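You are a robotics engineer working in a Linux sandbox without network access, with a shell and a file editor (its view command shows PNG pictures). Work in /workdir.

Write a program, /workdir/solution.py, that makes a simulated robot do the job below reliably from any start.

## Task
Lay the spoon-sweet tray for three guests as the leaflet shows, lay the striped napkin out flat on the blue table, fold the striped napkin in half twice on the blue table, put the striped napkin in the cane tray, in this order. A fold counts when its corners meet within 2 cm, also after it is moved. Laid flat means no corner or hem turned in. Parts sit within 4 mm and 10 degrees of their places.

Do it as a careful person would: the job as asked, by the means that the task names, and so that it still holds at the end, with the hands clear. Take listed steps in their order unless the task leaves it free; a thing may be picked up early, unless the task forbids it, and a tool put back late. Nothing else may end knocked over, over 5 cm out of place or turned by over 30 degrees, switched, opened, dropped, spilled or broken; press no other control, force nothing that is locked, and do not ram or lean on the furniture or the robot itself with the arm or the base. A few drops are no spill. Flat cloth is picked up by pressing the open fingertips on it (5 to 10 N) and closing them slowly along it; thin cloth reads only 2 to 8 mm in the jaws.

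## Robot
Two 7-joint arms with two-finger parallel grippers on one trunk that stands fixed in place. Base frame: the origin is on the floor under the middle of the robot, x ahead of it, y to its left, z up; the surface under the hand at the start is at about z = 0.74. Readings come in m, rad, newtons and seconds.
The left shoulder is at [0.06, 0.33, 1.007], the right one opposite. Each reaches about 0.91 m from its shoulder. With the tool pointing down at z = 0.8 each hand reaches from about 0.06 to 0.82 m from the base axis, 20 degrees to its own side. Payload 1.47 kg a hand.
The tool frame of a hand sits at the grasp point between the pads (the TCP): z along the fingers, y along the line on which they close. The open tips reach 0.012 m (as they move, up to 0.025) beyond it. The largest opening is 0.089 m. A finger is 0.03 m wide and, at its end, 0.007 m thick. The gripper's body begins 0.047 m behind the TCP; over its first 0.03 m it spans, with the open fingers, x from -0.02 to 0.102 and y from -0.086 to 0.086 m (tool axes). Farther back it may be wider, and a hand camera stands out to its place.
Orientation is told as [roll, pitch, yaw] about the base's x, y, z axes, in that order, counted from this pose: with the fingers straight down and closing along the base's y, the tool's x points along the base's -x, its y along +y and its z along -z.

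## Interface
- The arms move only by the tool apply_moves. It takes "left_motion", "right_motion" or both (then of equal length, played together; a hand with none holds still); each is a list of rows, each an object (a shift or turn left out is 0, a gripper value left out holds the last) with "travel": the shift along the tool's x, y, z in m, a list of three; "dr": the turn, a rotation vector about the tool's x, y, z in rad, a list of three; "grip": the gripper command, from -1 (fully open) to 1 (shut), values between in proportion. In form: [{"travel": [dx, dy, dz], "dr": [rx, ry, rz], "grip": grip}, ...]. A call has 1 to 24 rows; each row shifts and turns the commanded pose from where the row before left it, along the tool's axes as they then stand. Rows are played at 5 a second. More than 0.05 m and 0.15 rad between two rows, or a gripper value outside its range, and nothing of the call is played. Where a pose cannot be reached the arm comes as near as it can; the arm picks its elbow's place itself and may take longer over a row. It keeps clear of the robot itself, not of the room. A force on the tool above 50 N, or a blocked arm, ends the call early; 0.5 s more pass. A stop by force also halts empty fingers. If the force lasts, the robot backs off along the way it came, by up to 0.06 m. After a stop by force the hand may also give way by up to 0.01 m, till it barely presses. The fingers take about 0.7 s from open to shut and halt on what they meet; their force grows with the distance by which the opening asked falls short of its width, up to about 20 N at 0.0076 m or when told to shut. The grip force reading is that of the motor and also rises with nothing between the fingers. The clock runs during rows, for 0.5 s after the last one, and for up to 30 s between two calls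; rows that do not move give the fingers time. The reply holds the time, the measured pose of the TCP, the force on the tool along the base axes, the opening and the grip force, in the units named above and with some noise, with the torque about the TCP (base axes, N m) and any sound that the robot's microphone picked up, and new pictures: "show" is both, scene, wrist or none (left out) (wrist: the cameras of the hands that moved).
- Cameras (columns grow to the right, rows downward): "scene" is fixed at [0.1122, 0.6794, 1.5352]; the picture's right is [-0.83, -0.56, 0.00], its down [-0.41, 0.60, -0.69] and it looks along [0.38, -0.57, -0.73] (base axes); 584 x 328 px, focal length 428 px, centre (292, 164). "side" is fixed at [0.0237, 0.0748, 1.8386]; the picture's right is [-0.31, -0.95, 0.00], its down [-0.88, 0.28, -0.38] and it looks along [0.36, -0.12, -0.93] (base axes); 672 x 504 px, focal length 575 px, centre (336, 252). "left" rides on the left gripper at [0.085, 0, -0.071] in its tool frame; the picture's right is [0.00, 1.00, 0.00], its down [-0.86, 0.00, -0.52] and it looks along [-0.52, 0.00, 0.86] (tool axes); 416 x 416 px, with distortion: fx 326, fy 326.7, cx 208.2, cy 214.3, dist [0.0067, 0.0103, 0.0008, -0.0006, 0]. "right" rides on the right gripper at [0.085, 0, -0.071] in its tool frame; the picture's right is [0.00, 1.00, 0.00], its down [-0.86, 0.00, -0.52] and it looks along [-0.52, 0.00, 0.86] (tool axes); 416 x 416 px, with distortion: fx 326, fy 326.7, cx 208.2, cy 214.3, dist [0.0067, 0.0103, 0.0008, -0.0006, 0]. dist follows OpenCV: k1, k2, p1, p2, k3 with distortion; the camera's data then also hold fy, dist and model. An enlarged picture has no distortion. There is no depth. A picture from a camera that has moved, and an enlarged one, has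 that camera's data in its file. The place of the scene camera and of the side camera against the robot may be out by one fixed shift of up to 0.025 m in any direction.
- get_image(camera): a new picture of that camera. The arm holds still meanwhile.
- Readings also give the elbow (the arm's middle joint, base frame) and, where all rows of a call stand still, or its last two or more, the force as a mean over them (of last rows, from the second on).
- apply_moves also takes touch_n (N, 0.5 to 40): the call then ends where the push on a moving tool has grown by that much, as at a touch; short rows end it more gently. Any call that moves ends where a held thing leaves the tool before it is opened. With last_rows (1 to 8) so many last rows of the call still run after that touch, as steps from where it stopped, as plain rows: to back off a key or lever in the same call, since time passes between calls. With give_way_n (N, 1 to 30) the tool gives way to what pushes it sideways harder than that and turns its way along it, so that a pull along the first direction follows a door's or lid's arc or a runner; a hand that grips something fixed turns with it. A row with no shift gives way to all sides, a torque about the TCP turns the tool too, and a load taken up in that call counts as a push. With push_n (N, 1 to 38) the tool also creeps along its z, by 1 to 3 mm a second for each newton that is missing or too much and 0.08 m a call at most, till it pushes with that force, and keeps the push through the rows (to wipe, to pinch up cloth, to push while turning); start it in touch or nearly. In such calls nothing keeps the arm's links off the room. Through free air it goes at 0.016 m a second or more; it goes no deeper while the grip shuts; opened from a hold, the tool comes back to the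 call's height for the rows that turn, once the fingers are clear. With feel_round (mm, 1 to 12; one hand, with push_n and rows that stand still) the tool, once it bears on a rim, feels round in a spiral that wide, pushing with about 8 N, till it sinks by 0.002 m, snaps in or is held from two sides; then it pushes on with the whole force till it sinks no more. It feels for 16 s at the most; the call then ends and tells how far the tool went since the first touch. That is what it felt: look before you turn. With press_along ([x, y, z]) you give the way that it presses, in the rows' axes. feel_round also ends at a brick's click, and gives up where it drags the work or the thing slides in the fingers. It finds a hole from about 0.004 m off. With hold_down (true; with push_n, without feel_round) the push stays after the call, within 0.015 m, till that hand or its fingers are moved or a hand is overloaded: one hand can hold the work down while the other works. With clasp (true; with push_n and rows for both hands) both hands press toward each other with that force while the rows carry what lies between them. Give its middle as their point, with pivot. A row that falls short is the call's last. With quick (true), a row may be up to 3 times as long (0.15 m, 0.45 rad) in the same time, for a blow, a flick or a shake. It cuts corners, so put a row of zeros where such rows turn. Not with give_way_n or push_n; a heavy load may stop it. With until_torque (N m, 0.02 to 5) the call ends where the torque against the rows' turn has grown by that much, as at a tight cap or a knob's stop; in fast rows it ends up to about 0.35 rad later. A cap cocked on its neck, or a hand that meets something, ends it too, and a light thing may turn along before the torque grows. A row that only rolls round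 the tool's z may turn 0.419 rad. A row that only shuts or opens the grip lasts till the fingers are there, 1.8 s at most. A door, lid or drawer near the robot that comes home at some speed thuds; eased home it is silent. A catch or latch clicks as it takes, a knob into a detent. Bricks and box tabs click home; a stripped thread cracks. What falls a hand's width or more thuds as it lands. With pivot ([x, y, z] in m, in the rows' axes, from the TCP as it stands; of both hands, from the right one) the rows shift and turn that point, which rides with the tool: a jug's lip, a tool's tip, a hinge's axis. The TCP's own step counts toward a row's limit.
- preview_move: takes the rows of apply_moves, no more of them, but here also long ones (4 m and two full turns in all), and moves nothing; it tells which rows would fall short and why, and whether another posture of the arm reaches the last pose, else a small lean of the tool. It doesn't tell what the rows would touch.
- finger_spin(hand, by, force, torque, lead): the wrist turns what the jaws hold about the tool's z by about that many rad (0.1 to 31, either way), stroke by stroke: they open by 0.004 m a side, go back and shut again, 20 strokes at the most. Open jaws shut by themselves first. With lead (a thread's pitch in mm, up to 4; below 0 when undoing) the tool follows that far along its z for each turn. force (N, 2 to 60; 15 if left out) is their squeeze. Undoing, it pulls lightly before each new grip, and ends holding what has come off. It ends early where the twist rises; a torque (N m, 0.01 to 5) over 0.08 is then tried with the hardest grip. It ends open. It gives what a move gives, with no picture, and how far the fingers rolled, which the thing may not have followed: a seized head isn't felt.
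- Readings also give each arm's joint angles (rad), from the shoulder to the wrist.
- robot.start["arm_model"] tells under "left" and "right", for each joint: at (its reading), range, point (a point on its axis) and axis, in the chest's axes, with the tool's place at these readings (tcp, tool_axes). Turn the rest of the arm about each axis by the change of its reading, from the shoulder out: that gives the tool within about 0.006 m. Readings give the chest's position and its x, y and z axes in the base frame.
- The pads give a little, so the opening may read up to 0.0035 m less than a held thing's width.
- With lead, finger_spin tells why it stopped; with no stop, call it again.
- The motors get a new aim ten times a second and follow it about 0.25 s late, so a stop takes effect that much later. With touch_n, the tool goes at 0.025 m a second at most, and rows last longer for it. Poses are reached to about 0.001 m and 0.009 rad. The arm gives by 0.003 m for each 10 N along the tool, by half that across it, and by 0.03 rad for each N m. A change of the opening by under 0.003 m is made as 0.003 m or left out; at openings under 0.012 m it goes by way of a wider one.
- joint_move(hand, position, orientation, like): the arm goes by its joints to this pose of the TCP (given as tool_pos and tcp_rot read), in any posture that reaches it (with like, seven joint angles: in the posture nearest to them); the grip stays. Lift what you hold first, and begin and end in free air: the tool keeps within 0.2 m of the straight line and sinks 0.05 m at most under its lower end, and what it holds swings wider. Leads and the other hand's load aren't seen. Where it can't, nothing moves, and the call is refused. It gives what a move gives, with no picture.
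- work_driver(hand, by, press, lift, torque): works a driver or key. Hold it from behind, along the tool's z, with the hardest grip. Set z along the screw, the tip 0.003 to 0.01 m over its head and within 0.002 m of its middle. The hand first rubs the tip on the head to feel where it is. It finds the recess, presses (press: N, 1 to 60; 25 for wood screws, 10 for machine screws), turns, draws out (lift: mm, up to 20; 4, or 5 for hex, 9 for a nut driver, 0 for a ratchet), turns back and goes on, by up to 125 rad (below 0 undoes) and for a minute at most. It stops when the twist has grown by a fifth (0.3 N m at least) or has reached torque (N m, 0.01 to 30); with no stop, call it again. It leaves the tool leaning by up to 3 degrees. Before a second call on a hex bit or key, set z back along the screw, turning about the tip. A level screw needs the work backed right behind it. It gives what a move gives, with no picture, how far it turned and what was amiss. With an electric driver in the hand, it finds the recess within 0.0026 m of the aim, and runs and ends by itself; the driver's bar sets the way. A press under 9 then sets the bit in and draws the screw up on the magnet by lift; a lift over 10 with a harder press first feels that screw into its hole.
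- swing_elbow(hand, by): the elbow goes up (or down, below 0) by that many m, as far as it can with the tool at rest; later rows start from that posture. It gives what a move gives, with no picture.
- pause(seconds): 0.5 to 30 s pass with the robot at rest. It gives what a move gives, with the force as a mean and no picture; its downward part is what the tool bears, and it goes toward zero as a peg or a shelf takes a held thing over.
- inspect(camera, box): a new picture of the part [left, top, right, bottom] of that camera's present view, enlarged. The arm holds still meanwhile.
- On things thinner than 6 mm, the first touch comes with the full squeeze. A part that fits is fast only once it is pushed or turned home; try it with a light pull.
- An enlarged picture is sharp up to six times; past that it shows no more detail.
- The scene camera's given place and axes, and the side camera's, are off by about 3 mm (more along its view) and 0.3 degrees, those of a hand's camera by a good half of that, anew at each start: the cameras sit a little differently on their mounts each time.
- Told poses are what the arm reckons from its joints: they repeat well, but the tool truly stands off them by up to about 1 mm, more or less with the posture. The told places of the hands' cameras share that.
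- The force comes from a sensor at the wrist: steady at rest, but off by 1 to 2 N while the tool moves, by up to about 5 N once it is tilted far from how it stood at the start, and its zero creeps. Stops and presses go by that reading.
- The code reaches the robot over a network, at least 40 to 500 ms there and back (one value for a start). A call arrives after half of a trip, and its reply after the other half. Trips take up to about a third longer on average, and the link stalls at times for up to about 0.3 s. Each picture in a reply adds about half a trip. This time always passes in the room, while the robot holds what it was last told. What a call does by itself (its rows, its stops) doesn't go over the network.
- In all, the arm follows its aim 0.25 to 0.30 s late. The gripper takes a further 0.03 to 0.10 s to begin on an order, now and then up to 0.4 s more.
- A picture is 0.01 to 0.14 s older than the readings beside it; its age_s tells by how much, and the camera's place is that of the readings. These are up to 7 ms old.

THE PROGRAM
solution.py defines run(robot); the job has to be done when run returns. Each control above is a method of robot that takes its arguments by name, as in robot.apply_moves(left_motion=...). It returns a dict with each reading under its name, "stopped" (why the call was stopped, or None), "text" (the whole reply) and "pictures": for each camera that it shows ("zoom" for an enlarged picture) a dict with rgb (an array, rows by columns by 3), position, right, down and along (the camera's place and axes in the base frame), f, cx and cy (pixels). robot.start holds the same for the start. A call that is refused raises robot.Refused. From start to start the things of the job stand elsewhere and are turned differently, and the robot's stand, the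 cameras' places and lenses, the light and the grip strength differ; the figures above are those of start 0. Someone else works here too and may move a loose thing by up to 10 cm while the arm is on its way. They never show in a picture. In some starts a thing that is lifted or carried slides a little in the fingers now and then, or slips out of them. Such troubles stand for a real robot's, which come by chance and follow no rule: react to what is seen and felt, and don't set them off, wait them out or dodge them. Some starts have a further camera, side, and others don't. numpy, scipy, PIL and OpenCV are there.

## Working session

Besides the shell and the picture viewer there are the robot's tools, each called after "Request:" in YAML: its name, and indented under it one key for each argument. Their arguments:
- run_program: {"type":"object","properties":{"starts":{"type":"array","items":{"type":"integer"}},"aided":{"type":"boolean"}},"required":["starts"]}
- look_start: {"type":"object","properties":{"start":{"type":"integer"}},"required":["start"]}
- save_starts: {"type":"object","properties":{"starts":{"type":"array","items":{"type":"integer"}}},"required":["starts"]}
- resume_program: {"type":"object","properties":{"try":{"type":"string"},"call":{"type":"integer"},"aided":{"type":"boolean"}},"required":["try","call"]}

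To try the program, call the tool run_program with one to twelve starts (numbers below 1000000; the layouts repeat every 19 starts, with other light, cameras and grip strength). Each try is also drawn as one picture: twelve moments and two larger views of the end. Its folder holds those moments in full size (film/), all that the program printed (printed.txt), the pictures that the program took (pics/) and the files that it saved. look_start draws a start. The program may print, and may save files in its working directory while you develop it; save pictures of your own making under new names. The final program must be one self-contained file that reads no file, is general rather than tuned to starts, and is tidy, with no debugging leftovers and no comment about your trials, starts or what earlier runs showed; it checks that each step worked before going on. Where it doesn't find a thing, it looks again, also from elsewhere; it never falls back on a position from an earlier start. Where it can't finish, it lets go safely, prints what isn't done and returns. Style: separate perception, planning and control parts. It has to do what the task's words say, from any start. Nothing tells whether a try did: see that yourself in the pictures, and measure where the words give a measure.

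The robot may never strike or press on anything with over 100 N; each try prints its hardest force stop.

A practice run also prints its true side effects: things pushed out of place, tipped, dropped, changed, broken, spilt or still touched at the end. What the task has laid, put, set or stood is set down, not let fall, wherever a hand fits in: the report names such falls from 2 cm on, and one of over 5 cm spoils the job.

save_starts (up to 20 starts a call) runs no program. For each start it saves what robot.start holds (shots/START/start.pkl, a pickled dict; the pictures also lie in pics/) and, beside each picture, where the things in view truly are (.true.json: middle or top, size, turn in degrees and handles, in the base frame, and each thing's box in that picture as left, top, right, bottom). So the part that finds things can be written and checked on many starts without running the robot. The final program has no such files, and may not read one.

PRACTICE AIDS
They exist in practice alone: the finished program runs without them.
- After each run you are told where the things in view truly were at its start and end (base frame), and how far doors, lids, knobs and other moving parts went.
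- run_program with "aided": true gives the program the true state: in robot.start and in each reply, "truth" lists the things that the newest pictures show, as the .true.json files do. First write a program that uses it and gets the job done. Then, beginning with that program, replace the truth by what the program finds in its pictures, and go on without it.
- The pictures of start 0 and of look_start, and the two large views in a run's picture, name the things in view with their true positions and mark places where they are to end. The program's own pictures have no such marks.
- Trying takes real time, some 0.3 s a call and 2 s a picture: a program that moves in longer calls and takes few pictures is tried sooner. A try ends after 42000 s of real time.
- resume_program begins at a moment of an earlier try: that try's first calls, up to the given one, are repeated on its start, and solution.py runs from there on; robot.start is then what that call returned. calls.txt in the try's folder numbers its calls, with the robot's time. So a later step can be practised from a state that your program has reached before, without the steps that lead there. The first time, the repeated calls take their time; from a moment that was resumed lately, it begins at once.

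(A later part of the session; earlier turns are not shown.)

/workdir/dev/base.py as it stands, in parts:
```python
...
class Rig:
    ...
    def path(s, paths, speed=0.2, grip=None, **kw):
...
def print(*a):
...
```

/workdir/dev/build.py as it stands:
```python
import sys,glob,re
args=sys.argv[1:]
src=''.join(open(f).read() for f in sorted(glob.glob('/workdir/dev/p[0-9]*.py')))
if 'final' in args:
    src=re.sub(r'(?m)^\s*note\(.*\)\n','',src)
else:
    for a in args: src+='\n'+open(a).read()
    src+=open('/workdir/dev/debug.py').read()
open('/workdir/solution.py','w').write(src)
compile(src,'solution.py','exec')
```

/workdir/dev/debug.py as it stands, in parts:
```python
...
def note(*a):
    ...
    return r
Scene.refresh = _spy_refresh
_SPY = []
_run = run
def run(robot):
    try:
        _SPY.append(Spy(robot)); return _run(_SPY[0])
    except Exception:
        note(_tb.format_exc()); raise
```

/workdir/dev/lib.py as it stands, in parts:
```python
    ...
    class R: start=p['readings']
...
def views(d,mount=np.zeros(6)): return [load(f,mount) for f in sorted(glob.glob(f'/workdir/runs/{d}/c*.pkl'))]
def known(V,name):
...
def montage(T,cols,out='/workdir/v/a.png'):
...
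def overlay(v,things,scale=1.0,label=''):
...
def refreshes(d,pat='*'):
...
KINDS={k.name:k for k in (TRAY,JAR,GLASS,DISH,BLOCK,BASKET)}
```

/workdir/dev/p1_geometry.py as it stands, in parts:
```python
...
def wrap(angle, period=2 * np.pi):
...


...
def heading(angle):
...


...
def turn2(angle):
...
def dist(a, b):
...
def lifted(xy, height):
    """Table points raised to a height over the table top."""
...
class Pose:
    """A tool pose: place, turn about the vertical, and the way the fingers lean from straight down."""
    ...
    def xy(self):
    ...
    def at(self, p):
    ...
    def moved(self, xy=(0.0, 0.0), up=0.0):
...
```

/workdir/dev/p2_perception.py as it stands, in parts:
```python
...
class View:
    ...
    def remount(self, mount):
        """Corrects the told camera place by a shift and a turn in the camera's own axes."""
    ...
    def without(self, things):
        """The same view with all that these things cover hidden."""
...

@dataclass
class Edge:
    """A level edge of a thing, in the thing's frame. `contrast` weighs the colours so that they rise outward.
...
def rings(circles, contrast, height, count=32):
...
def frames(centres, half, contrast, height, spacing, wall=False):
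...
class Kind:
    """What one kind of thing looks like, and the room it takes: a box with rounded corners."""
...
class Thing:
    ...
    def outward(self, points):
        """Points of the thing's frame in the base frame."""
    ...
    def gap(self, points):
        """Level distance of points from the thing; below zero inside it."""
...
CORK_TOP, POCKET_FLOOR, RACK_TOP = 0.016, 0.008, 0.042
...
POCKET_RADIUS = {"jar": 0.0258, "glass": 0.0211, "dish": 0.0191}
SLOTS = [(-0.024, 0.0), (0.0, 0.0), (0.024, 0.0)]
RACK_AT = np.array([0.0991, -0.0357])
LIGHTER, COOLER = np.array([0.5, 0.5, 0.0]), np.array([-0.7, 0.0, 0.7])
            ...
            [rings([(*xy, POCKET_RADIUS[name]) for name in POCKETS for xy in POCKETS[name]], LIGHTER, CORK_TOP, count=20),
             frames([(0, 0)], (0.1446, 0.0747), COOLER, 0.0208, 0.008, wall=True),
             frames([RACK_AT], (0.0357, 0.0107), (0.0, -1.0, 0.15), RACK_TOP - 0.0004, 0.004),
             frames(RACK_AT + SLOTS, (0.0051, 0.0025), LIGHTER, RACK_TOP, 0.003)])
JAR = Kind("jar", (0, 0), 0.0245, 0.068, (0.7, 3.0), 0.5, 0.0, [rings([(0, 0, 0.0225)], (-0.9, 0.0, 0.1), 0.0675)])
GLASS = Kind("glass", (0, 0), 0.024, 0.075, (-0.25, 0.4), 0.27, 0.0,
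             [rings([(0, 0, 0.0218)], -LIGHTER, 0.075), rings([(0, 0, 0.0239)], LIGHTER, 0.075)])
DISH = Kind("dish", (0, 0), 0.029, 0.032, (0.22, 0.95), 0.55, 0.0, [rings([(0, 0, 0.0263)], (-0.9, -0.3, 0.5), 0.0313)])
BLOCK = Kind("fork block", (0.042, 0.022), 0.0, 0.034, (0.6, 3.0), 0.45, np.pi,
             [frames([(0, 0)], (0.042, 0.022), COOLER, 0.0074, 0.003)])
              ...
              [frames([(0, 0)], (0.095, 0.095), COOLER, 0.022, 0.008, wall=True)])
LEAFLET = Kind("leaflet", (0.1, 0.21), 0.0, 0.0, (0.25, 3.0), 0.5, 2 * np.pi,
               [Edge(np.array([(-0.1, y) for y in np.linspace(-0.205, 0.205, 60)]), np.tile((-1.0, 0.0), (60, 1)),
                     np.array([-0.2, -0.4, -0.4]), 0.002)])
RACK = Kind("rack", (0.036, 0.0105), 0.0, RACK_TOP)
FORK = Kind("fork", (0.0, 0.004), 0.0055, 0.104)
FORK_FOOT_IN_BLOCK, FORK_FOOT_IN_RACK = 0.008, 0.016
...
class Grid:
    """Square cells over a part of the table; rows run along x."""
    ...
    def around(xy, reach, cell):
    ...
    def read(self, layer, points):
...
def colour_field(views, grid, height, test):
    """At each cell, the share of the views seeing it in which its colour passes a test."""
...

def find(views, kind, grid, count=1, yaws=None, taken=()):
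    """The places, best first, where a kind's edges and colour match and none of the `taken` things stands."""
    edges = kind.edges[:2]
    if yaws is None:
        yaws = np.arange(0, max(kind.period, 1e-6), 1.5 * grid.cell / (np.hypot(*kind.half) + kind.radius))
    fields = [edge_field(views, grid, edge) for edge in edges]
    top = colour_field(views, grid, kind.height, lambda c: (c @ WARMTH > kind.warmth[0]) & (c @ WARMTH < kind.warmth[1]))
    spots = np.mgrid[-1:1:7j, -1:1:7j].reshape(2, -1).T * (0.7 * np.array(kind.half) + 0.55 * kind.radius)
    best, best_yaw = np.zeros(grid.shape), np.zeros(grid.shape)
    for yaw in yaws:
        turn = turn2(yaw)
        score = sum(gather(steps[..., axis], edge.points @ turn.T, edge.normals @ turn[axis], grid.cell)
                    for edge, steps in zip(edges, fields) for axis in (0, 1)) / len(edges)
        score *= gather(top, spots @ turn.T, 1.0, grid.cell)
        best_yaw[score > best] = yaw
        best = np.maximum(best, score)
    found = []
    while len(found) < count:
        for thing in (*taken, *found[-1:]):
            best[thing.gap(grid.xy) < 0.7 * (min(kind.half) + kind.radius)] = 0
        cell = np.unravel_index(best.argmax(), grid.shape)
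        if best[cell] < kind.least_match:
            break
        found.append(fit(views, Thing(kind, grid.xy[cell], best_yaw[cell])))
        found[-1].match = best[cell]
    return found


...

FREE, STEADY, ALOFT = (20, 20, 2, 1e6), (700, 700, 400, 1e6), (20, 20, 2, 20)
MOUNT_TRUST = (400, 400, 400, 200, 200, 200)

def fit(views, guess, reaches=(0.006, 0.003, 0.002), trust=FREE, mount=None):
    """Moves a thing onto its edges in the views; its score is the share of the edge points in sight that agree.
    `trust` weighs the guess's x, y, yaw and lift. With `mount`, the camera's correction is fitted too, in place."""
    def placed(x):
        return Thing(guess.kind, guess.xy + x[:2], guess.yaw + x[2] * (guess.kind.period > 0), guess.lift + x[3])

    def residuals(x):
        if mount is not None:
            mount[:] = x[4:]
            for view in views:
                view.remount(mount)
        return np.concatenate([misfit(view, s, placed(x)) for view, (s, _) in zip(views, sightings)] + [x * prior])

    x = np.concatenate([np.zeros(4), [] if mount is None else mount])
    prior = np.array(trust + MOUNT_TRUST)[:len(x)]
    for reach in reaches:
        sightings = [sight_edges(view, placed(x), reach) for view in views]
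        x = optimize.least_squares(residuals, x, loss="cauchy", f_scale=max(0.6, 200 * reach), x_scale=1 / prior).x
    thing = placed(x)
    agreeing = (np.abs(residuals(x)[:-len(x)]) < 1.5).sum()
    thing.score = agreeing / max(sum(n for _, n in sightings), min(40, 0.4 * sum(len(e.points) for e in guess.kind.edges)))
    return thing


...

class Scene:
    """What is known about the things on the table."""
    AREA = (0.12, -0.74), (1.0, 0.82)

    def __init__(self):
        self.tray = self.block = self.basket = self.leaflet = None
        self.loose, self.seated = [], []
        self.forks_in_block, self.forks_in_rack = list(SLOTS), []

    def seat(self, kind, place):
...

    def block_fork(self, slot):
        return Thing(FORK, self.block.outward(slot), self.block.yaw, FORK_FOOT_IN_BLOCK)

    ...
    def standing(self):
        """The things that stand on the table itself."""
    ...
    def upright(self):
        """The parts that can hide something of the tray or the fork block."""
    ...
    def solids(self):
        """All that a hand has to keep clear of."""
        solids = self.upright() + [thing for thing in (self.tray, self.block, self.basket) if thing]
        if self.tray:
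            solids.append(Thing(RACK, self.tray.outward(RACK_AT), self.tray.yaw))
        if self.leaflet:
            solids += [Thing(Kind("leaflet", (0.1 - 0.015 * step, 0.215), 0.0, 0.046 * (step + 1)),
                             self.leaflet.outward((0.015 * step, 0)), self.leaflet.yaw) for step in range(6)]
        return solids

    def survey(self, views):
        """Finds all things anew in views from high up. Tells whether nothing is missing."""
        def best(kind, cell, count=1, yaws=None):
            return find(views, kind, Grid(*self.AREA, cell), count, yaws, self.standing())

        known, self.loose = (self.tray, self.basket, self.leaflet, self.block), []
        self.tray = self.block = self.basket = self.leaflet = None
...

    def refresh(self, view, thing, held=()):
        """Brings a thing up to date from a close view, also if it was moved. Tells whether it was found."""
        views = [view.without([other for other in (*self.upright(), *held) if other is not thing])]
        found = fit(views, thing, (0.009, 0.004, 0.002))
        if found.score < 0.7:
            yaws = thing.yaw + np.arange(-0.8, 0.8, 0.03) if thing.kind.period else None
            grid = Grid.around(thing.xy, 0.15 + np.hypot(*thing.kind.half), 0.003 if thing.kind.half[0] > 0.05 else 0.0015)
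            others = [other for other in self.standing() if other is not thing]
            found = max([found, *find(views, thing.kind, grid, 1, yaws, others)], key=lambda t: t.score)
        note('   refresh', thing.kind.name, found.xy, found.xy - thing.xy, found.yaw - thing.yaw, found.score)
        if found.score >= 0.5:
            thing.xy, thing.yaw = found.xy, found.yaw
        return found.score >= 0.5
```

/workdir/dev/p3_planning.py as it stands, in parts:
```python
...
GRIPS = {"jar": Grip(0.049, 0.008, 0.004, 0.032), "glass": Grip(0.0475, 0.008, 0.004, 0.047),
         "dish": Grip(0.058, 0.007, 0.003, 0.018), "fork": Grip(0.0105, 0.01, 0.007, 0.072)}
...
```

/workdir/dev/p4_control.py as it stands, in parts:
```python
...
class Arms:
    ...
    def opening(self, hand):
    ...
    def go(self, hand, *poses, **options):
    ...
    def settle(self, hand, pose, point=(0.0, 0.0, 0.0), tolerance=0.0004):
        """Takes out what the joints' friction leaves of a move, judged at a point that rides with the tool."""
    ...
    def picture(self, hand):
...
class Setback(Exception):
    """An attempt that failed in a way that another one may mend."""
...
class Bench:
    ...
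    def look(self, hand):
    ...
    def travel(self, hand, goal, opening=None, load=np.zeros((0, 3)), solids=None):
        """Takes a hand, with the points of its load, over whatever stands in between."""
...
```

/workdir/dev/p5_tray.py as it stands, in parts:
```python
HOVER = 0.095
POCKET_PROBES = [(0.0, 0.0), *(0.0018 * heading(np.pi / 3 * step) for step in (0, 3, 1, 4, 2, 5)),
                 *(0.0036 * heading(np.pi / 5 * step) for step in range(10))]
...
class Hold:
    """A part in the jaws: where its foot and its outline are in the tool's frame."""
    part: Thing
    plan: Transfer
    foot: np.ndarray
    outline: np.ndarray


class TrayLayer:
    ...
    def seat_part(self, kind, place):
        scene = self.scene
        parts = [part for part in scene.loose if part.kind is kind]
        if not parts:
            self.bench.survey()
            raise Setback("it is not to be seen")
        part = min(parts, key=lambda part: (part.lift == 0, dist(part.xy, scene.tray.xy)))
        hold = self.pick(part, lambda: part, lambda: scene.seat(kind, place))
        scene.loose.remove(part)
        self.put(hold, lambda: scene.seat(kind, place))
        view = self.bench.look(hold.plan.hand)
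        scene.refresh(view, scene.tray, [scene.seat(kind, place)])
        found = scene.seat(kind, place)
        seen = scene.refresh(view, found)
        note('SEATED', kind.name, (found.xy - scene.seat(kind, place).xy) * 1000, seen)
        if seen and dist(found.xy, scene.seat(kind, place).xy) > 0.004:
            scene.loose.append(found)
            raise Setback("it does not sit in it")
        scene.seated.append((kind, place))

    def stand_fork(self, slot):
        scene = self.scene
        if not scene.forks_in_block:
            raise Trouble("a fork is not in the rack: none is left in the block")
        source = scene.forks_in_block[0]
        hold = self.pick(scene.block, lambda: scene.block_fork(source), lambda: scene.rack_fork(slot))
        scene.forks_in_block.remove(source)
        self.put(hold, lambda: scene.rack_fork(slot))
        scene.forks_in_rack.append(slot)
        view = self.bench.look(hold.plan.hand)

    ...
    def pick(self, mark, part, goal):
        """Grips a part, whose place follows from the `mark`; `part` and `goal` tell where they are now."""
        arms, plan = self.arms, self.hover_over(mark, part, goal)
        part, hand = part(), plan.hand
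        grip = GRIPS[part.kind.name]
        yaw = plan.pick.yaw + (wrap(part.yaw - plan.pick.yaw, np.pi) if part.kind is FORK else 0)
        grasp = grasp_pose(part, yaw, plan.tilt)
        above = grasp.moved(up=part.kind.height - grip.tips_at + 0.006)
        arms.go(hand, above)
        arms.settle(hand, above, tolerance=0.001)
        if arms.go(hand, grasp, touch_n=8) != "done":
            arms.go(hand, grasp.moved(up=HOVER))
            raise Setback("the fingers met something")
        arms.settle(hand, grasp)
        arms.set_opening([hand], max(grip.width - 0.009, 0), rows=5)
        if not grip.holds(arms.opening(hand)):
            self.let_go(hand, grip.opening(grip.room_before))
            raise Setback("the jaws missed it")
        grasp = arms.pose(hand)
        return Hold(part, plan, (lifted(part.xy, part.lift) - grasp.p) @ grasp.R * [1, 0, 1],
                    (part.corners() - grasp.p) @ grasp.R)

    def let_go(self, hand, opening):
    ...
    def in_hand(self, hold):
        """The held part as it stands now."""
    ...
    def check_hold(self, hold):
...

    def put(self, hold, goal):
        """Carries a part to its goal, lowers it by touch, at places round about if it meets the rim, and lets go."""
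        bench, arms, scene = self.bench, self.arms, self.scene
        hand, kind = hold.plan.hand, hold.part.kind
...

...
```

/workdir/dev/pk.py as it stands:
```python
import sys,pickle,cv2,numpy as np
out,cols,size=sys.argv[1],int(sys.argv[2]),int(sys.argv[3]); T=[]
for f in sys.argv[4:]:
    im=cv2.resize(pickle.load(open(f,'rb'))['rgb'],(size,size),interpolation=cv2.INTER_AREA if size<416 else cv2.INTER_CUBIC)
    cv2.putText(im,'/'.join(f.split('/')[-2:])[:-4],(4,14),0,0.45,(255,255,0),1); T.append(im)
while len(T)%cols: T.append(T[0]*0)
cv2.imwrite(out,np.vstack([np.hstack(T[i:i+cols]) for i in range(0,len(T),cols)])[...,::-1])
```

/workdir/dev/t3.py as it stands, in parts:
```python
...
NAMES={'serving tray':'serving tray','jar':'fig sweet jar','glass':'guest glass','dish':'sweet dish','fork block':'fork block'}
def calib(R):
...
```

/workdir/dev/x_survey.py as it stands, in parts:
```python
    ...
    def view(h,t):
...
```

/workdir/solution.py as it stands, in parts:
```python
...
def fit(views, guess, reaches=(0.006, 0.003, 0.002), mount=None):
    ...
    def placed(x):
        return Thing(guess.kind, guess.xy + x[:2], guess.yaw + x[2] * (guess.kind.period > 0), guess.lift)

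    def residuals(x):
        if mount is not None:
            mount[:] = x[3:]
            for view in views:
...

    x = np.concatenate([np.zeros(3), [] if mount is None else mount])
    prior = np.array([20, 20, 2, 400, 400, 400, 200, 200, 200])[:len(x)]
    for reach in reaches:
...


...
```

View /workdir/v/a.png

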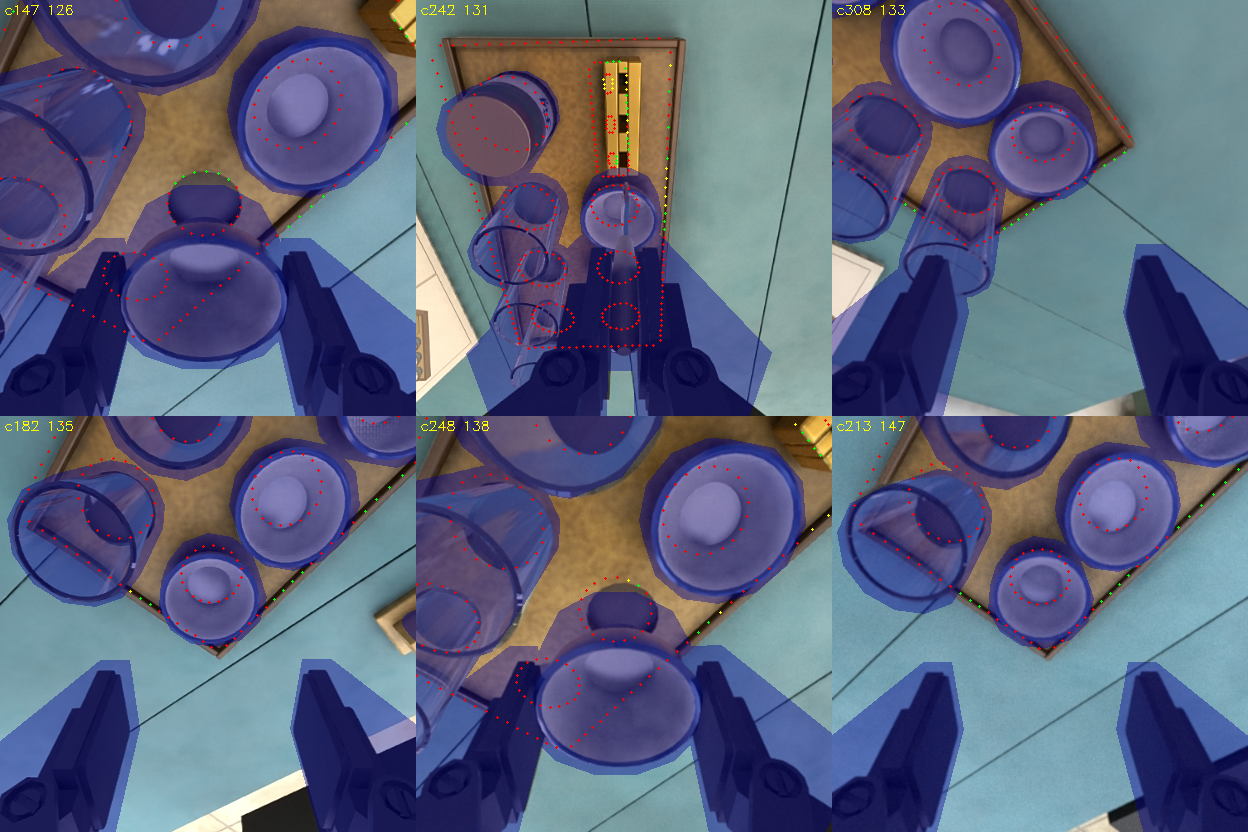

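```bash
cd /workdir; cat > /tmp/a.py <<'E'
import sys; sys.path.insert(0,'dev')
from t3 import *
T=[]; ALL={}
for s in (126,130,131,132,133,134,135,137,138,140,147):
    d=f'014_start{s}'; R=refreshes(d); M=calib(R); line=str(s)
    for v in views(d):
        ch=v.picture['chain']
        if 'put' not in ch or 'stand_fork' in ch: continue
        v.remount(M[v.hand]); best=None
        for t in v.truth:
            if 'centre' in t and t['name'] in('guest glass','sweet dish','fig sweet jar'):
                q=(np.array(t['centre'])-v.tool.p)@v.tool.R
                if np.hypot(q[0],q[1])<0.012 and q[2]<0.05: best=t
        if not best: continue
        k=KINDS[best['name'].split()[-1]]; lift=best['centre'][2]-0.74-{'jar':0.034,'glass':0.038,'dish':0.016}[k.name]
        g=Thing(k,np.array(best['centre'][:2]),0,lift)
        f=fit([v],Thing(k,g.xy+0.001,0,lift+0.005),(0.008,0.004,0.002,0.001),ALOFT)
        e=np.append((f.xy-g.xy)@v.tool.R[:2,:2],f.lift-g.lift)*1000
        ALL.setdefault(k.name,[]).append((*e,f.score))
        if 'aim' not in ch: line+=' %s(%.1f %.1f %.1f %.2f)'%(k.name[0],*e,f.score)
        if s in(133,137) and 'aim' not in ch: T.append(overlay(v,[f],1.0,str(s)))
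    print(line)
for k,a in ALL.items(): print(k,len(a),np.mean(a,0).round(2),np.std(a,0).round(2))
montage([t[150:] for t in T[:8]],4)
E
OMP_NUM_THREADS=1 python3 /tmp/a.py | grep -v mount
```

```text
126 j(-11.1 -2.2 -8.9 0.32) g(3.0 -0.6 4.1 0.61) g(-0.5 -1.4 0.1 0.86) g(3.4 -1.6 4.1 0.59) d(-0.1 -0.9 0.4 0.95) d(-0.0 -1.4 0.6 0.91) d(-0.3 -1.4 -0.3 0.95)
130 j(8.0 0.2 6.4 0.50) g(5.7 0.6 6.1 0.67) g(1.1 1.2 0.1 0.49) g(2.0 2.1 1.2 0.81) d(2.3 0.9 1.2 0.91) d(2.8 1.1 2.1 0.95) d(12.2 -5.3 13.1 0.25)
131 j(0.2 -0.4 0.6 0.78) g(-0.6 -2.0 1.2 0.64) g(3.8 -1.9 4.4 0.58) g(3.7 -1.6 4.1 0.52) d(0.2 0.1 1.1 0.95) d(-0.3 0.7 0.7 1.00) d(-0.4 -1.2 0.0 1.00)
132 j(-2.8 -1.1 -5.4 0.40) g(10.0 0.7 9.9 0.44) g(3.3 2.1 2.2 0.72) g(2.6 2.9 2.3 0.61) d(2.3 0.5 1.0 0.91) d(1.3 0.1 0.7 0.92) d(1.8 0.9 0.2 0.92)
133 j(3.7 1.4 1.4 1.00) g(1.5 2.8 0.7 0.57) g(7.6 3.6 6.6 0.27) g(6.2 1.8 4.9 0.52) d(4.2 0.8 0.6 0.95) d(7.6 -1.6 10.1 0.55) d(16.8 0.9 12.6 0.41)
134 j(0.9 1.3 1.6 0.61) g(-1.3 0.0 1.0 0.77) g(1.5 0.7 3.1 0.47) g(2.2 0.5 4.4 0.59) d(-0.6 0.7 1.1 1.00) d(-0.5 0.1 0.9 0.95) d(-0.9 0.0 1.0 0.96) d(0.2 1.2 0.3 0.92)
135 j(2.5 -0.6 1.6 0.87) g(1.2 -1.4 0.3 0.82) g(4.6 -1.9 4.0 0.76) g(9.8 -2.0 9.8 0.48) d(0.1 -1.3 -0.5 1.00) d(0.9 -0.8 -0.1 0.96) d(1.2 -0.3 -0.2 1.00)
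137 j(-1.5 -1.6 -0.7 0.81)
138 j(-0.4 1.8 1.1 0.88) g(1.8 0.1 4.7 0.53) g(-2.0 -0.1 1.2 0.80) g(-0.9 -0.1 1.1 0.67) d(1.1 0.3 0.8 0.95) d(-1.6 -0.8 0.4 1.00) d(-0.1 -1.9 0.6 1.00)
140 j(-0.1 -1.4 5.0 0.08) g(1.3 0.5 0.4 0.97) g(1.1 0.6 0.9 0.60) g(0.6 0.5 0.6 0.53) d(1.6 0.3 0.3 1.00)
147 j(-0.4 0.0 -0.9 0.45) g(4.9 1.5 5.1 0.62) g(4.7 1.9 5.7 0.53) g(2.1 4.1 3.0 0.40) d(1.8 1.4 1.7 0.95) d(0.4 -1.8 -0.5 0.96) d(-0.2 2.1 0.9 1.00)
jar 34 [-0.23 -1.31 -0.7   0.79] [3.81 2.66 4.64 0.29]
glass 67 [3.06 0.25 3.42 0.56] [3.79 1.68 3.5  0.16]
dish 74 [ 1.33 -0.24  1.26  0.92] [3.07 1.4  2.7  0.16]
```

View /workdir/v/a.png

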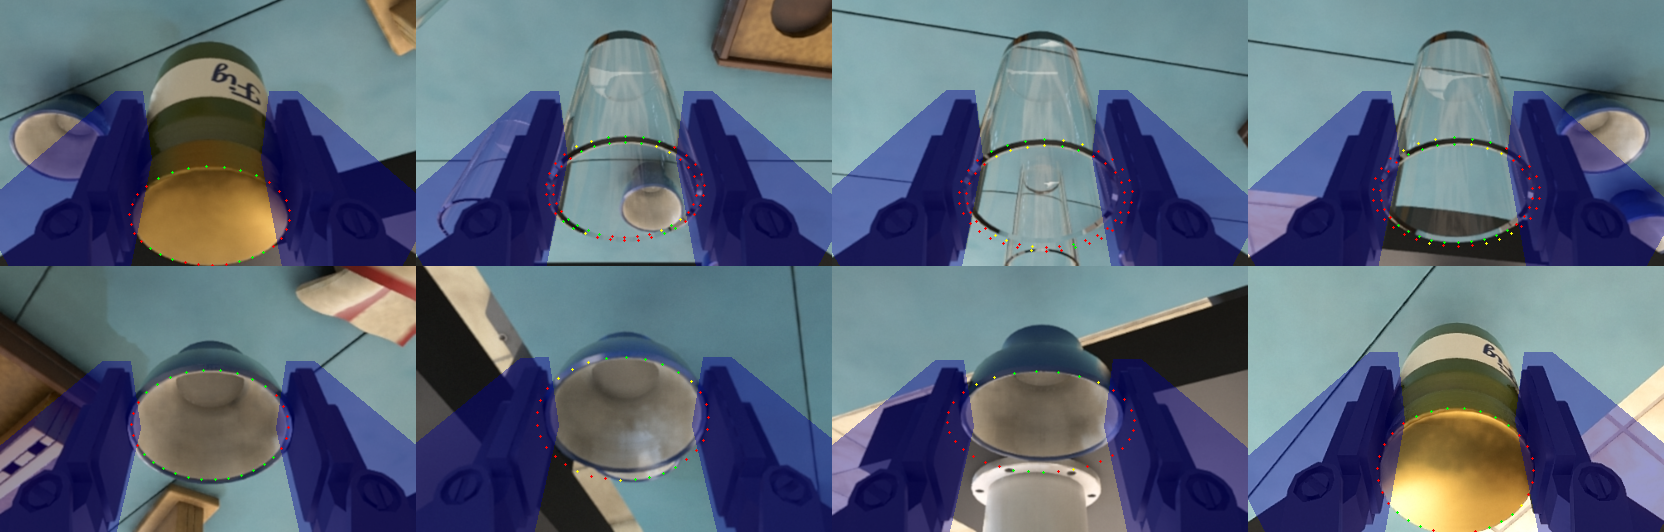

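```bash
cd /workdir; sed -i 's/frames(\[(0, 0)\], (0.1446, 0.0747), COOLER, 0.0208/frames([(0, 0)], (0.1446, 0.0747), (-0.4, 0.0, 1.0), 0.0208/' dev/p2_perception.py; cat > dev/t4.py <<'E'
import sys; sys.path.insert(0,'/workdir/dev')
from t3 import *
import time
for d in sys.argv[1:]:
    V=[v for v in views(d) if 'survey' in v.picture['chain']][:10]
    S=Scene(); t0=time.time(); ok=S.survey(V); line=f'{d[-3:]} {ok} {time.time()-t0:.0f}s'
    for t in S.standing():
        K=known(V,NAMES.get(t.kind.name,t.kind.name))
        e=min([dist(k['centre'][:2],t.xy) for k in K] or [-0.001])
        line+=' %s%.0f/%.2f'%(t.kind.name[0],e*1000,getattr(t,'match',0))
    print(line,flush=True)
E
export OMP_NUM_THREADS=1; (python3 dev/t4.py runs/014_start13[0-5] 2>&1 | sed 's/^/ /' > /dev/null); python3 dev/t4.py $(cd runs; ls -d 014_start12* 014_start13[0-4]) & python3 dev/t4.py $(cd runs; ls -d 014_start13[5-9] 014_start14*); wait; python3 dev/pk.py v/a.png 3 416 $(ls runs/014_start139/c*.pkl | sed -n '1,2p;10p')
```

```text
126 True 23s s4/0.85 c2/0.90 l11/0.60 f3/0.60 j3/0.95 d4/0.96 d3/0.96 d3/0.94 g4/0.78 g3/0.71 g3/0.64
135 True 24s s2/0.86 c3/0.92 l9/0.84 f3/0.71 j2/0.94 d3/0.96 d3/0.95 d1/0.83 g2/0.77 g2/0.70 g2/0.68
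137 False 25s s2/0.80 c5/0.90 l590/0.60 j0/0.57 d1/0.86 d1/0.84 d1/0.79 g0/0.56 g1/0.51 g3/0.41
130 True 25s s3/0.85 c3/0.92 l10/0.73 f3/0.56 j2/0.74 d4/0.85 d4/0.85 d4/0.81 g5/0.37 g3/0.34 g2/0.33
131 True 24s s0/0.75 c2/0.87 l4/0.97 f1/0.62 j1/0.94 d1/0.97 d1/0.97 d1/0.96 g1/0.81 g2/0.77 g1/0.71
138 True 24s s2/0.83 c1/0.90 l4/0.94 f3/0.68 j1/0.81 d3/0.95 d2/0.92 d3/0.84 g2/0.58 g2/0.48 g1/0.45
132 True 24s s1/0.90 c2/0.93 l40/0.73 f1/0.63 j1/0.88 d1/0.76 d2/0.75 d1/0.69 g2/0.49 g2/0.39 g3/0.37
139 False 23s s2/0.87 c1/0.91 l608/0.61 d1/0.94 d2/0.92 g1/0.71 g1/0.54 g2/0.52
140 False 23s s1/0.84 c2/0.90 l617/0.66 j1/0.97 d2/0.93 d2/0.88 g2/0.73 g3/0.66 g2/0.59
133 True 24s s4/0.86 c2/0.90 l4/0.78 f4/0.73 j4/0.97 d4/0.95 d4/0.94 d3/0.92 g4/0.77 g4/0.74 g4/0.65
134 False 22s s2/0.84 c3/0.90 l600/0.69 j2/0.83 d3/0.93 d2/0.93 d2/0.88 g2/0.59 g2/0.54
147 True 23s s2/0.79 c2/0.86 l3/0.96 f1/0.72 j2/0.89 d3/0.97 d2/0.92 d2/0.90 g3/0.59 g2/0.58 g3/0.56
```

View /workdir/v/a.png

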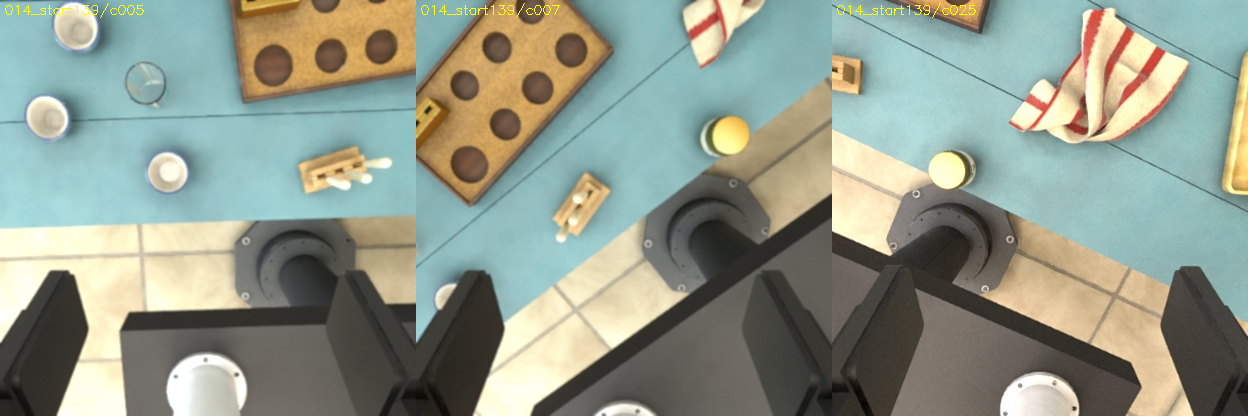

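```bash
cd /workdir/dev; python3 - <<'E'
s=open('p2_perception.py').read()
s=s.replace('JAR = Kind("jar", (0, 0), 0.0245, 0.068, (0.7, 3.0), 0.5,','JAR = Kind("jar", (0, 0), 0.0245, 0.068, (0.7, 3.0), 0.3,')
s=s.replace('(-0.25, 0.4), 0.27, 0.0,','(-0.25, 0.4), 0.2, 0.0,').replace('(0.22, 0.95), 0.55, 0.0,','(0.22, 0.95), 0.4, 0.0,').replace('(0.6, 3.0), 0.45, np.pi,','(0.6, 3.0), 0.35, np.pi,')
s=s.replace('''RACK = Kind("rack", (0.036, 0.0105), 0.0, RACK_TOP)
''','''RACK = Kind("rack", (0.036, 0.0105), 0.0, RACK_TOP, period=np.pi,
            edges=[frames([(0, 0)], (0.0357, 0.0107), (0.0, -1.0, 0.15), RACK_TOP - 0.0004, 0.004),
                   frames(SLOTS, (0.0051, 0.0025), LIGHTER, RACK_TOP, 0.003)])
POCKET = {name: Kind("pocket", (0, 0), radius, CORK_TOP, edges=[rings([(0, 0, radius)], LIGHTER, CORK_TOP)])
          for name, radius in POCKET_RADIUS.items()}
''')
s=s.replace('''def find(views, kind, grid, count=1, yaws=None, taken=()):
    """The places, best first, where a kind's edges and colour match and none of the `taken` things stands."""''','''def find(views, kind, grid, table, count=1, yaws=None, taken=()):
    """The places on the table, best first, where a kind's edges and colour match and no `taken` thing stands."""''')
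s=s.replace('''    found = []
    while len(found) < count:''','''    best[table.gap(grid.xy) > 0.005] = 0
    found = []
    while len(found) < count:''')
s=s.replace('''class Scene:
''','''def find_table(views, grid):
    """The table top, as the box around the largest patch of its colour."""
    blue = ndimage.binary_opening(colour_field(views, grid, 0.0, is_table) > 0.7, iterations=3)
    labels, _ = ndimage.label(blue)
    patch = grid.xy[labels == np.argmax(np.bincount(labels[blue]))]
    centre, size, angle = cv2.minAreaRect(patch.astype(np.float32))
    return Thing(Kind("table", np.array(size) / 2, 0.0, 0.0), np.array(centre), np.radians(angle))


class Scene:
''')
s=s.replace("        self.tray = self.block = self.basket = self.leaflet = None\n        self.loose, self.seated = [], []","        self.table = self.tray = self.block = self.basket = self.leaflet = None\n        self.loose, self.seated = [], []")
s=s.replace('''    def block_fork(self, slot):''','''    def rack(self):
        return Thing(RACK, self.tray.outward(RACK_AT), self.tray.yaw)

    def block_fork(self, slot):''')
s=s.replace("solids.append(Thing(RACK, self.tray.outward(RACK_AT), self.tray.yaw))","solids.append(self.rack())")
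s=s.replace("return find(views, kind, Grid(*self.AREA, cell), count, yaws, self.standing())\n\n","return find(views, kind, Grid(*self.AREA, cell), self.table, count, yaws, self.standing())\n\n        self.table = find_table(views, Grid(*self.AREA, 0.004))\n")
old=s[s.index('    def refresh(self'):]
new='''    def refresh(self, view, thing, held=()):
        """Brings a thing up to date from a close view, also if it was moved. Tells whether it was found."""
        views = [view.without([other for other in (*self.upright(), *held) if other is not thing])]
        found = fit(views, thing, (0.009, 0.004, 0.002))
        if found.score < 0.7:
            yaws = thing.yaw + np.arange(-0.8, 0.8, 0.03) if thing.kind.period else None
            grid = Grid.around(thing.xy, 0.15 + np.hypot(*thing.kind.half), 0.003 if thing.kind.half[0] > 0.05 else 0.0015)
            others = [other for other in self.standing() if other is not thing]
            found = max([found, *find(views, thing.kind, grid, self.table, 1, yaws, others)], key=lambda t: t.score)
        note('   refresh', thing.kind.name, found.xy, found.xy - thing.xy, found.yaw - thing.yaw, found.score)
        if found.score >= 0.5:
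            thing.xy, thing.yaw = found.xy, found.yaw
        return found.score >= 0.5

    def align_tray(self, view, landmark, held):
        """Shifts the tray by what a view shows of one of its pockets or its rack. Tells whether that was seen."""
        found = fit([view.without([*self.upright(), held])], landmark, (0.006, 0.003, 0.0015), UNTURNED)
        note('   align', (found.xy - landmark.xy) * 1000, found.score)
        if found.score >= 0.65:
            self.tray.xy = self.tray.xy + found.xy - landmark.xy
        return found.score >= 0.65
'''
s=s.replace(old,new)
s=s.replace('''FREE, STEADY, ALOFT = (20, 20, 2, 1e6), (700, 700, 400, 1e6), (20, 20, 2, 20)
''','''FREE, UNTURNED = (20, 20, 2), (300, 300, 1000)
''')
s=s.replace("`trust` weighs the guess's x, y, yaw and lift.","`trust` weighs the guess's x, y and yaw.").replace("guess.lift + x[3])","guess.lift)").replace("mount[:] = x[4:]","mount[:] = x[3:]").replace("np.concatenate([np.zeros(4), [] if","np.concatenate([np.zeros(3), [] if")
open('p2_perception.py','w').write(s)

s=open('p5_tray.py').read()
old=s[s.index('POCKET_PROBES'):s.index('@dataclass\nclass Hold')]
s=s.replace(old,'''PROBES = [np.array(step) * (0.0016, 0.002) for step in sorted(
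    itertools.product(range(-4, 5), range(-2, 3)), key=lambda step: np.hypot(step[0], 1.7 * step[1]))][:23]


''')
old=s[s.index('        view = self.bench.look(hold.plan.hand)\n        scene.refresh(view, scene.tray, [scene'):s.index('    def stand_fork')]
s=s.replace(old,'''        found = scene.seat(kind, place)
        seen = scene.refresh(self.bench.look(hold.plan.hand), found)
        note('SEATED', kind.name, (found.xy - scene.seat(kind, place).xy) * 1000, seen)
        if seen and dist(found.xy, scene.seat(kind, place).xy) > 0.004:
            scene.loose.append(found)
            raise Setback("it does not sit in it")
        scene.seated.append((kind, place))

''')
old=s[s.index('    def put(self'):]
s=s.replace(old,'''    def held_over(self, hold, goal, height, offset=(0.0, 0.0)):
        """The pose that holds a part's foot at a height over its goal, offset along the tool's level axes."""
        yaw = hold.plan.place.yaw + (wrap(goal.yaw - hold.plan.place.yaw, np.pi) if goal.kind is FORK else 0)
        pose = Pose([0, 0, 0], yaw, heading(yaw) * hold.plan.tilt)
        return pose.at(lifted(goal.xy + turn2(yaw) @ offset, height) - pose.R @ hold.foot)

    def aim(self, hold, goal, rim):
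        """Holds a part over its goal as a close look shows it; looks from higher up if the tray is not there."""
        bench, scene, hand = self.bench, self.scene, hold.plan.hand
        for rise in (0.13, 0.2, None):
            bench.travel(hand, self.held_over(hold, goal(), rim + 0.06), load=hold.outline)
            self.check_hold(hold)
            landmark = scene.rack() if goal().kind is FORK else Thing(POCKET[goal().kind.name], goal().xy)
            if scene.align_tray(bench.look(hand), landmark, self.in_hand(hold)) or not rise:
                return
            bench.travel(hand, self.held_over(hold, goal(), rim + rise), load=hold.outline)
            scene.refresh(bench.look(hand), scene.tray, [self.in_hand(hold)])

    def probe(self, hold, start, lowest):
        """Lowers a part from a pose until it touches. Gives its foot's height then, or None without a touch."""
        arms, hand = self.arms, hold.plan.hand
        touched = arms.go(hand, start, touch_n=5) != "done"
        if not touched:
            arms.settle(hand, start, hold.foot)
            down = lowest - self.in_hand(hold).lift
            touched = arms.go(hand, arms.pose(hand).moved(up=down), speed=0.007, touch_n=3) != "done"
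        self.check_hold(hold)
        return self.in_hand(hold).lift if touched else None

    def put(self, hold, goal):
        """Carries a part to its goal and lowers it, at places round about while it meets the rim.
        A part may have slid in the jaws, so a step between two touches tells the floor as well as its height does."""
        arms, hand, grip = self.arms, hold.plan.hand, GRIPS[hold.part.kind.name]
        rim, floor = RACK_TOP if hold.part.kind is FORK else CORK_TOP, goal().lift
        arms.go(hand, arms.pose(hand).moved(up=0.045), speed=0.08)
        self.check_hold(hold)
        offsets, touches, clear = list(PROBES), [], rim + 0.012
        for count in range(len(PROBES)):
            if not touches or count % 6 == 3:
                self.aim(hold, goal, rim)
            offset = offsets.pop(0)
            depth = self.probe(hold, self.held_over(hold, goal(), clear, offset), floor - 0.005)
            note('DOWN', hold.part.kind.name, count, offset * 1000, depth or 0.0)
            if depth is None or depth > rim + 0.018:
                arms.go(hand, arms.pose(hand).moved(up=0.03), speed=0.05)
                offsets, touches = list(PROBES), []
                continue
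            if depth < rim - 0.005 or any(0.004 < other - depth < rim - floor + 0.003 for other, _ in touches):
                return self.let_go(hand, grip.opening(grip.room_after))
            lower = [spot for other, spot in touches if depth - other > 0.004]
            offsets = lower[:1] + offsets
            touches = [(depth, offset)] + ([] if lower else touches)
            clear = depth + 0.004 + (rim - floor) * (depth < floor + 0.018)
            arms.go(hand, arms.pose(hand).moved(up=clear - depth), speed=0.05)
        self.put_back(hold)
        raise Setback("it does not go in")

    def put_back(self, hold):
        """Sets a part down where it was taken from."""
        part, hand, grip = hold.part, hold.plan.hand, GRIPS[hold.part.kind.name]
        self.bench.travel(hand, hold.grasp.moved(up=0.05), load=hold.outline)
        self.probe(hold, hold.grasp.moved(up=0.035), part.lift - 0.005)
        self.let_go(hand, grip.opening(grip.room_after))
        if part.kind is FORK:
            self.scene.forks_in_block.insert(0, min(SLOTS, key=lambda slot: dist(self.scene.block.outward(slot), part.xy)))
        else:
            self.scene.loose.append(part)
''')
s=s.replace('''    plan: Transfer
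    foot''','''    plan: Transfer
    grasp: Pose
    foot''').replace("return Hold(part, plan, (lifted","return Hold(part, plan, grasp, (lifted")
open('p5_tray.py','w').write(s)
s=open('debug.py').read()
s=s.replace("Scene.refresh = _spy_refresh\n","""Scene.refresh = _spy_refresh
_align = Scene.align_tray
def _spy_align(self, view, landmark, held):
    masked = view.without([*self.upright(), held]); b = self.tray.xy; r = _align(self, view, landmark, held); n = _SPY[0].n
    _pk.dump(dict(n=n, kind=landmark.kind.name, radius=landmark.kind.radius, before=(landmark.xy, landmark.yaw), after=(landmark.xy + self.tray.xy - b, landmark.yaw), lift=0, clear=np.packbits(masked.clear), eye=view.eye, axes=view.axes, ok=r), open('f%03d_align.pk' % n, 'wb'))
    return r
Scene.align_tray = _spy_align
""")
open('debug.py','w').write(s)
E
python3 build.py; cd ..; export OMP_NUM_THREADS=1; sed -i "s/    print(line,flush=True)/    print(line,S.table.xy.round(3),S.table.kind.half.round(3),round(S.table.yaw,2),flush=True)/" dev/t4.py; python3 dev/t4.py 014_start134 014_start137 014_start130 & python3 dev/t4.py 014_start139 014_start140 014_start132; wait
```

```text
134 True 23s s2/0.84 c3/0.90 l2/0.53 f2/0.68 j2/0.83 d3/0.93 d2/0.93 d2/0.88 g2/0.65 g2/0.59 g2/0.54 [0.636 0.05 ] [0.304 0.698] -0.0
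139 True 23s s2/0.87 c1/0.91 f2/0.60 j1/0.34 d1/0.94 d2/0.92 d3/0.85 g1/0.71 g1/0.54 g2/0.52 [0.638 0.002] [0.699 0.305] 1.57
137 True 25s s2/0.80 c5/0.90 f1/0.65 j0/0.57 d1/0.86 d1/0.84 d1/0.79 g0/0.56 g1/0.51 g3/0.41 [ 0.636 -0.   ] [0.304 0.7  ] 0.0
140 True 25s s1/0.84 c2/0.90 l36/0.53 f1/0.79 j1/0.97 d2/0.93 d2/0.90 d2/0.88 g2/0.73 g3/0.66 g2/0.59 [ 0.636 -0.002] [0.698 0.304] 1.57
130 True 25s s3/0.85 c3/0.92 l10/0.73 f3/0.56 j2/0.74 d4/0.85 d4/0.85 d4/0.81 g5/0.37 g3/0.34 g2/0.33 [0.61 0.05] [0.699 0.329] 1.57
132 True 25s s1/0.90 c2/0.93 l40/0.73 f1/0.63 j1/0.88 d1/0.76 d2/0.75 d1/0.69 g2/0.49 g2/0.39 g3/0.37 [ 0.606 -0.046] [0.696 0.326] 1.56
```

```bash
cd /workdir; sed -i 's/(0.25, 3.0), 0.5, 2 \* np.pi,/(0.25, 3.0), 0.25, 2 * np.pi,/' dev/p2_perception.py; sed -i "s/    print(line,S.table/    print(line,S.leaflet and (S.leaflet.xy,S.leaflet.yaw),S.table/" dev/t4.py; export OMP_NUM_THREADS=1; python3 dev/t4.py 014_start137 & python3 dev/t4.py 014_start139; wait; python3 dev/build.py
```

```text
137 True 23s s2/0.80 c5/0.90 l5/0.45 f1/0.65 j0/0.57 d1/0.86 d1/0.84 d1/0.79 g0/0.56 g1/0.51 g3/0.41 (array([0.8827, 0.1399]), np.float64(0.042832151838943386)) [ 0.636 -0.   ] [0.304 0.7  ] 0.0
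139 True 24s s2/0.87 c1/0.91 l16/0.46 f2/0.60 j1/0.34 d1/0.94 d2/0.92 d3/0.85 g1/0.71 g1/0.54 g2/0.52 (array([0.8848, 0.0717]), np.float64(-0.3467851531485881)) [0.638 0.002] [0.699 0.305] 1.57
```

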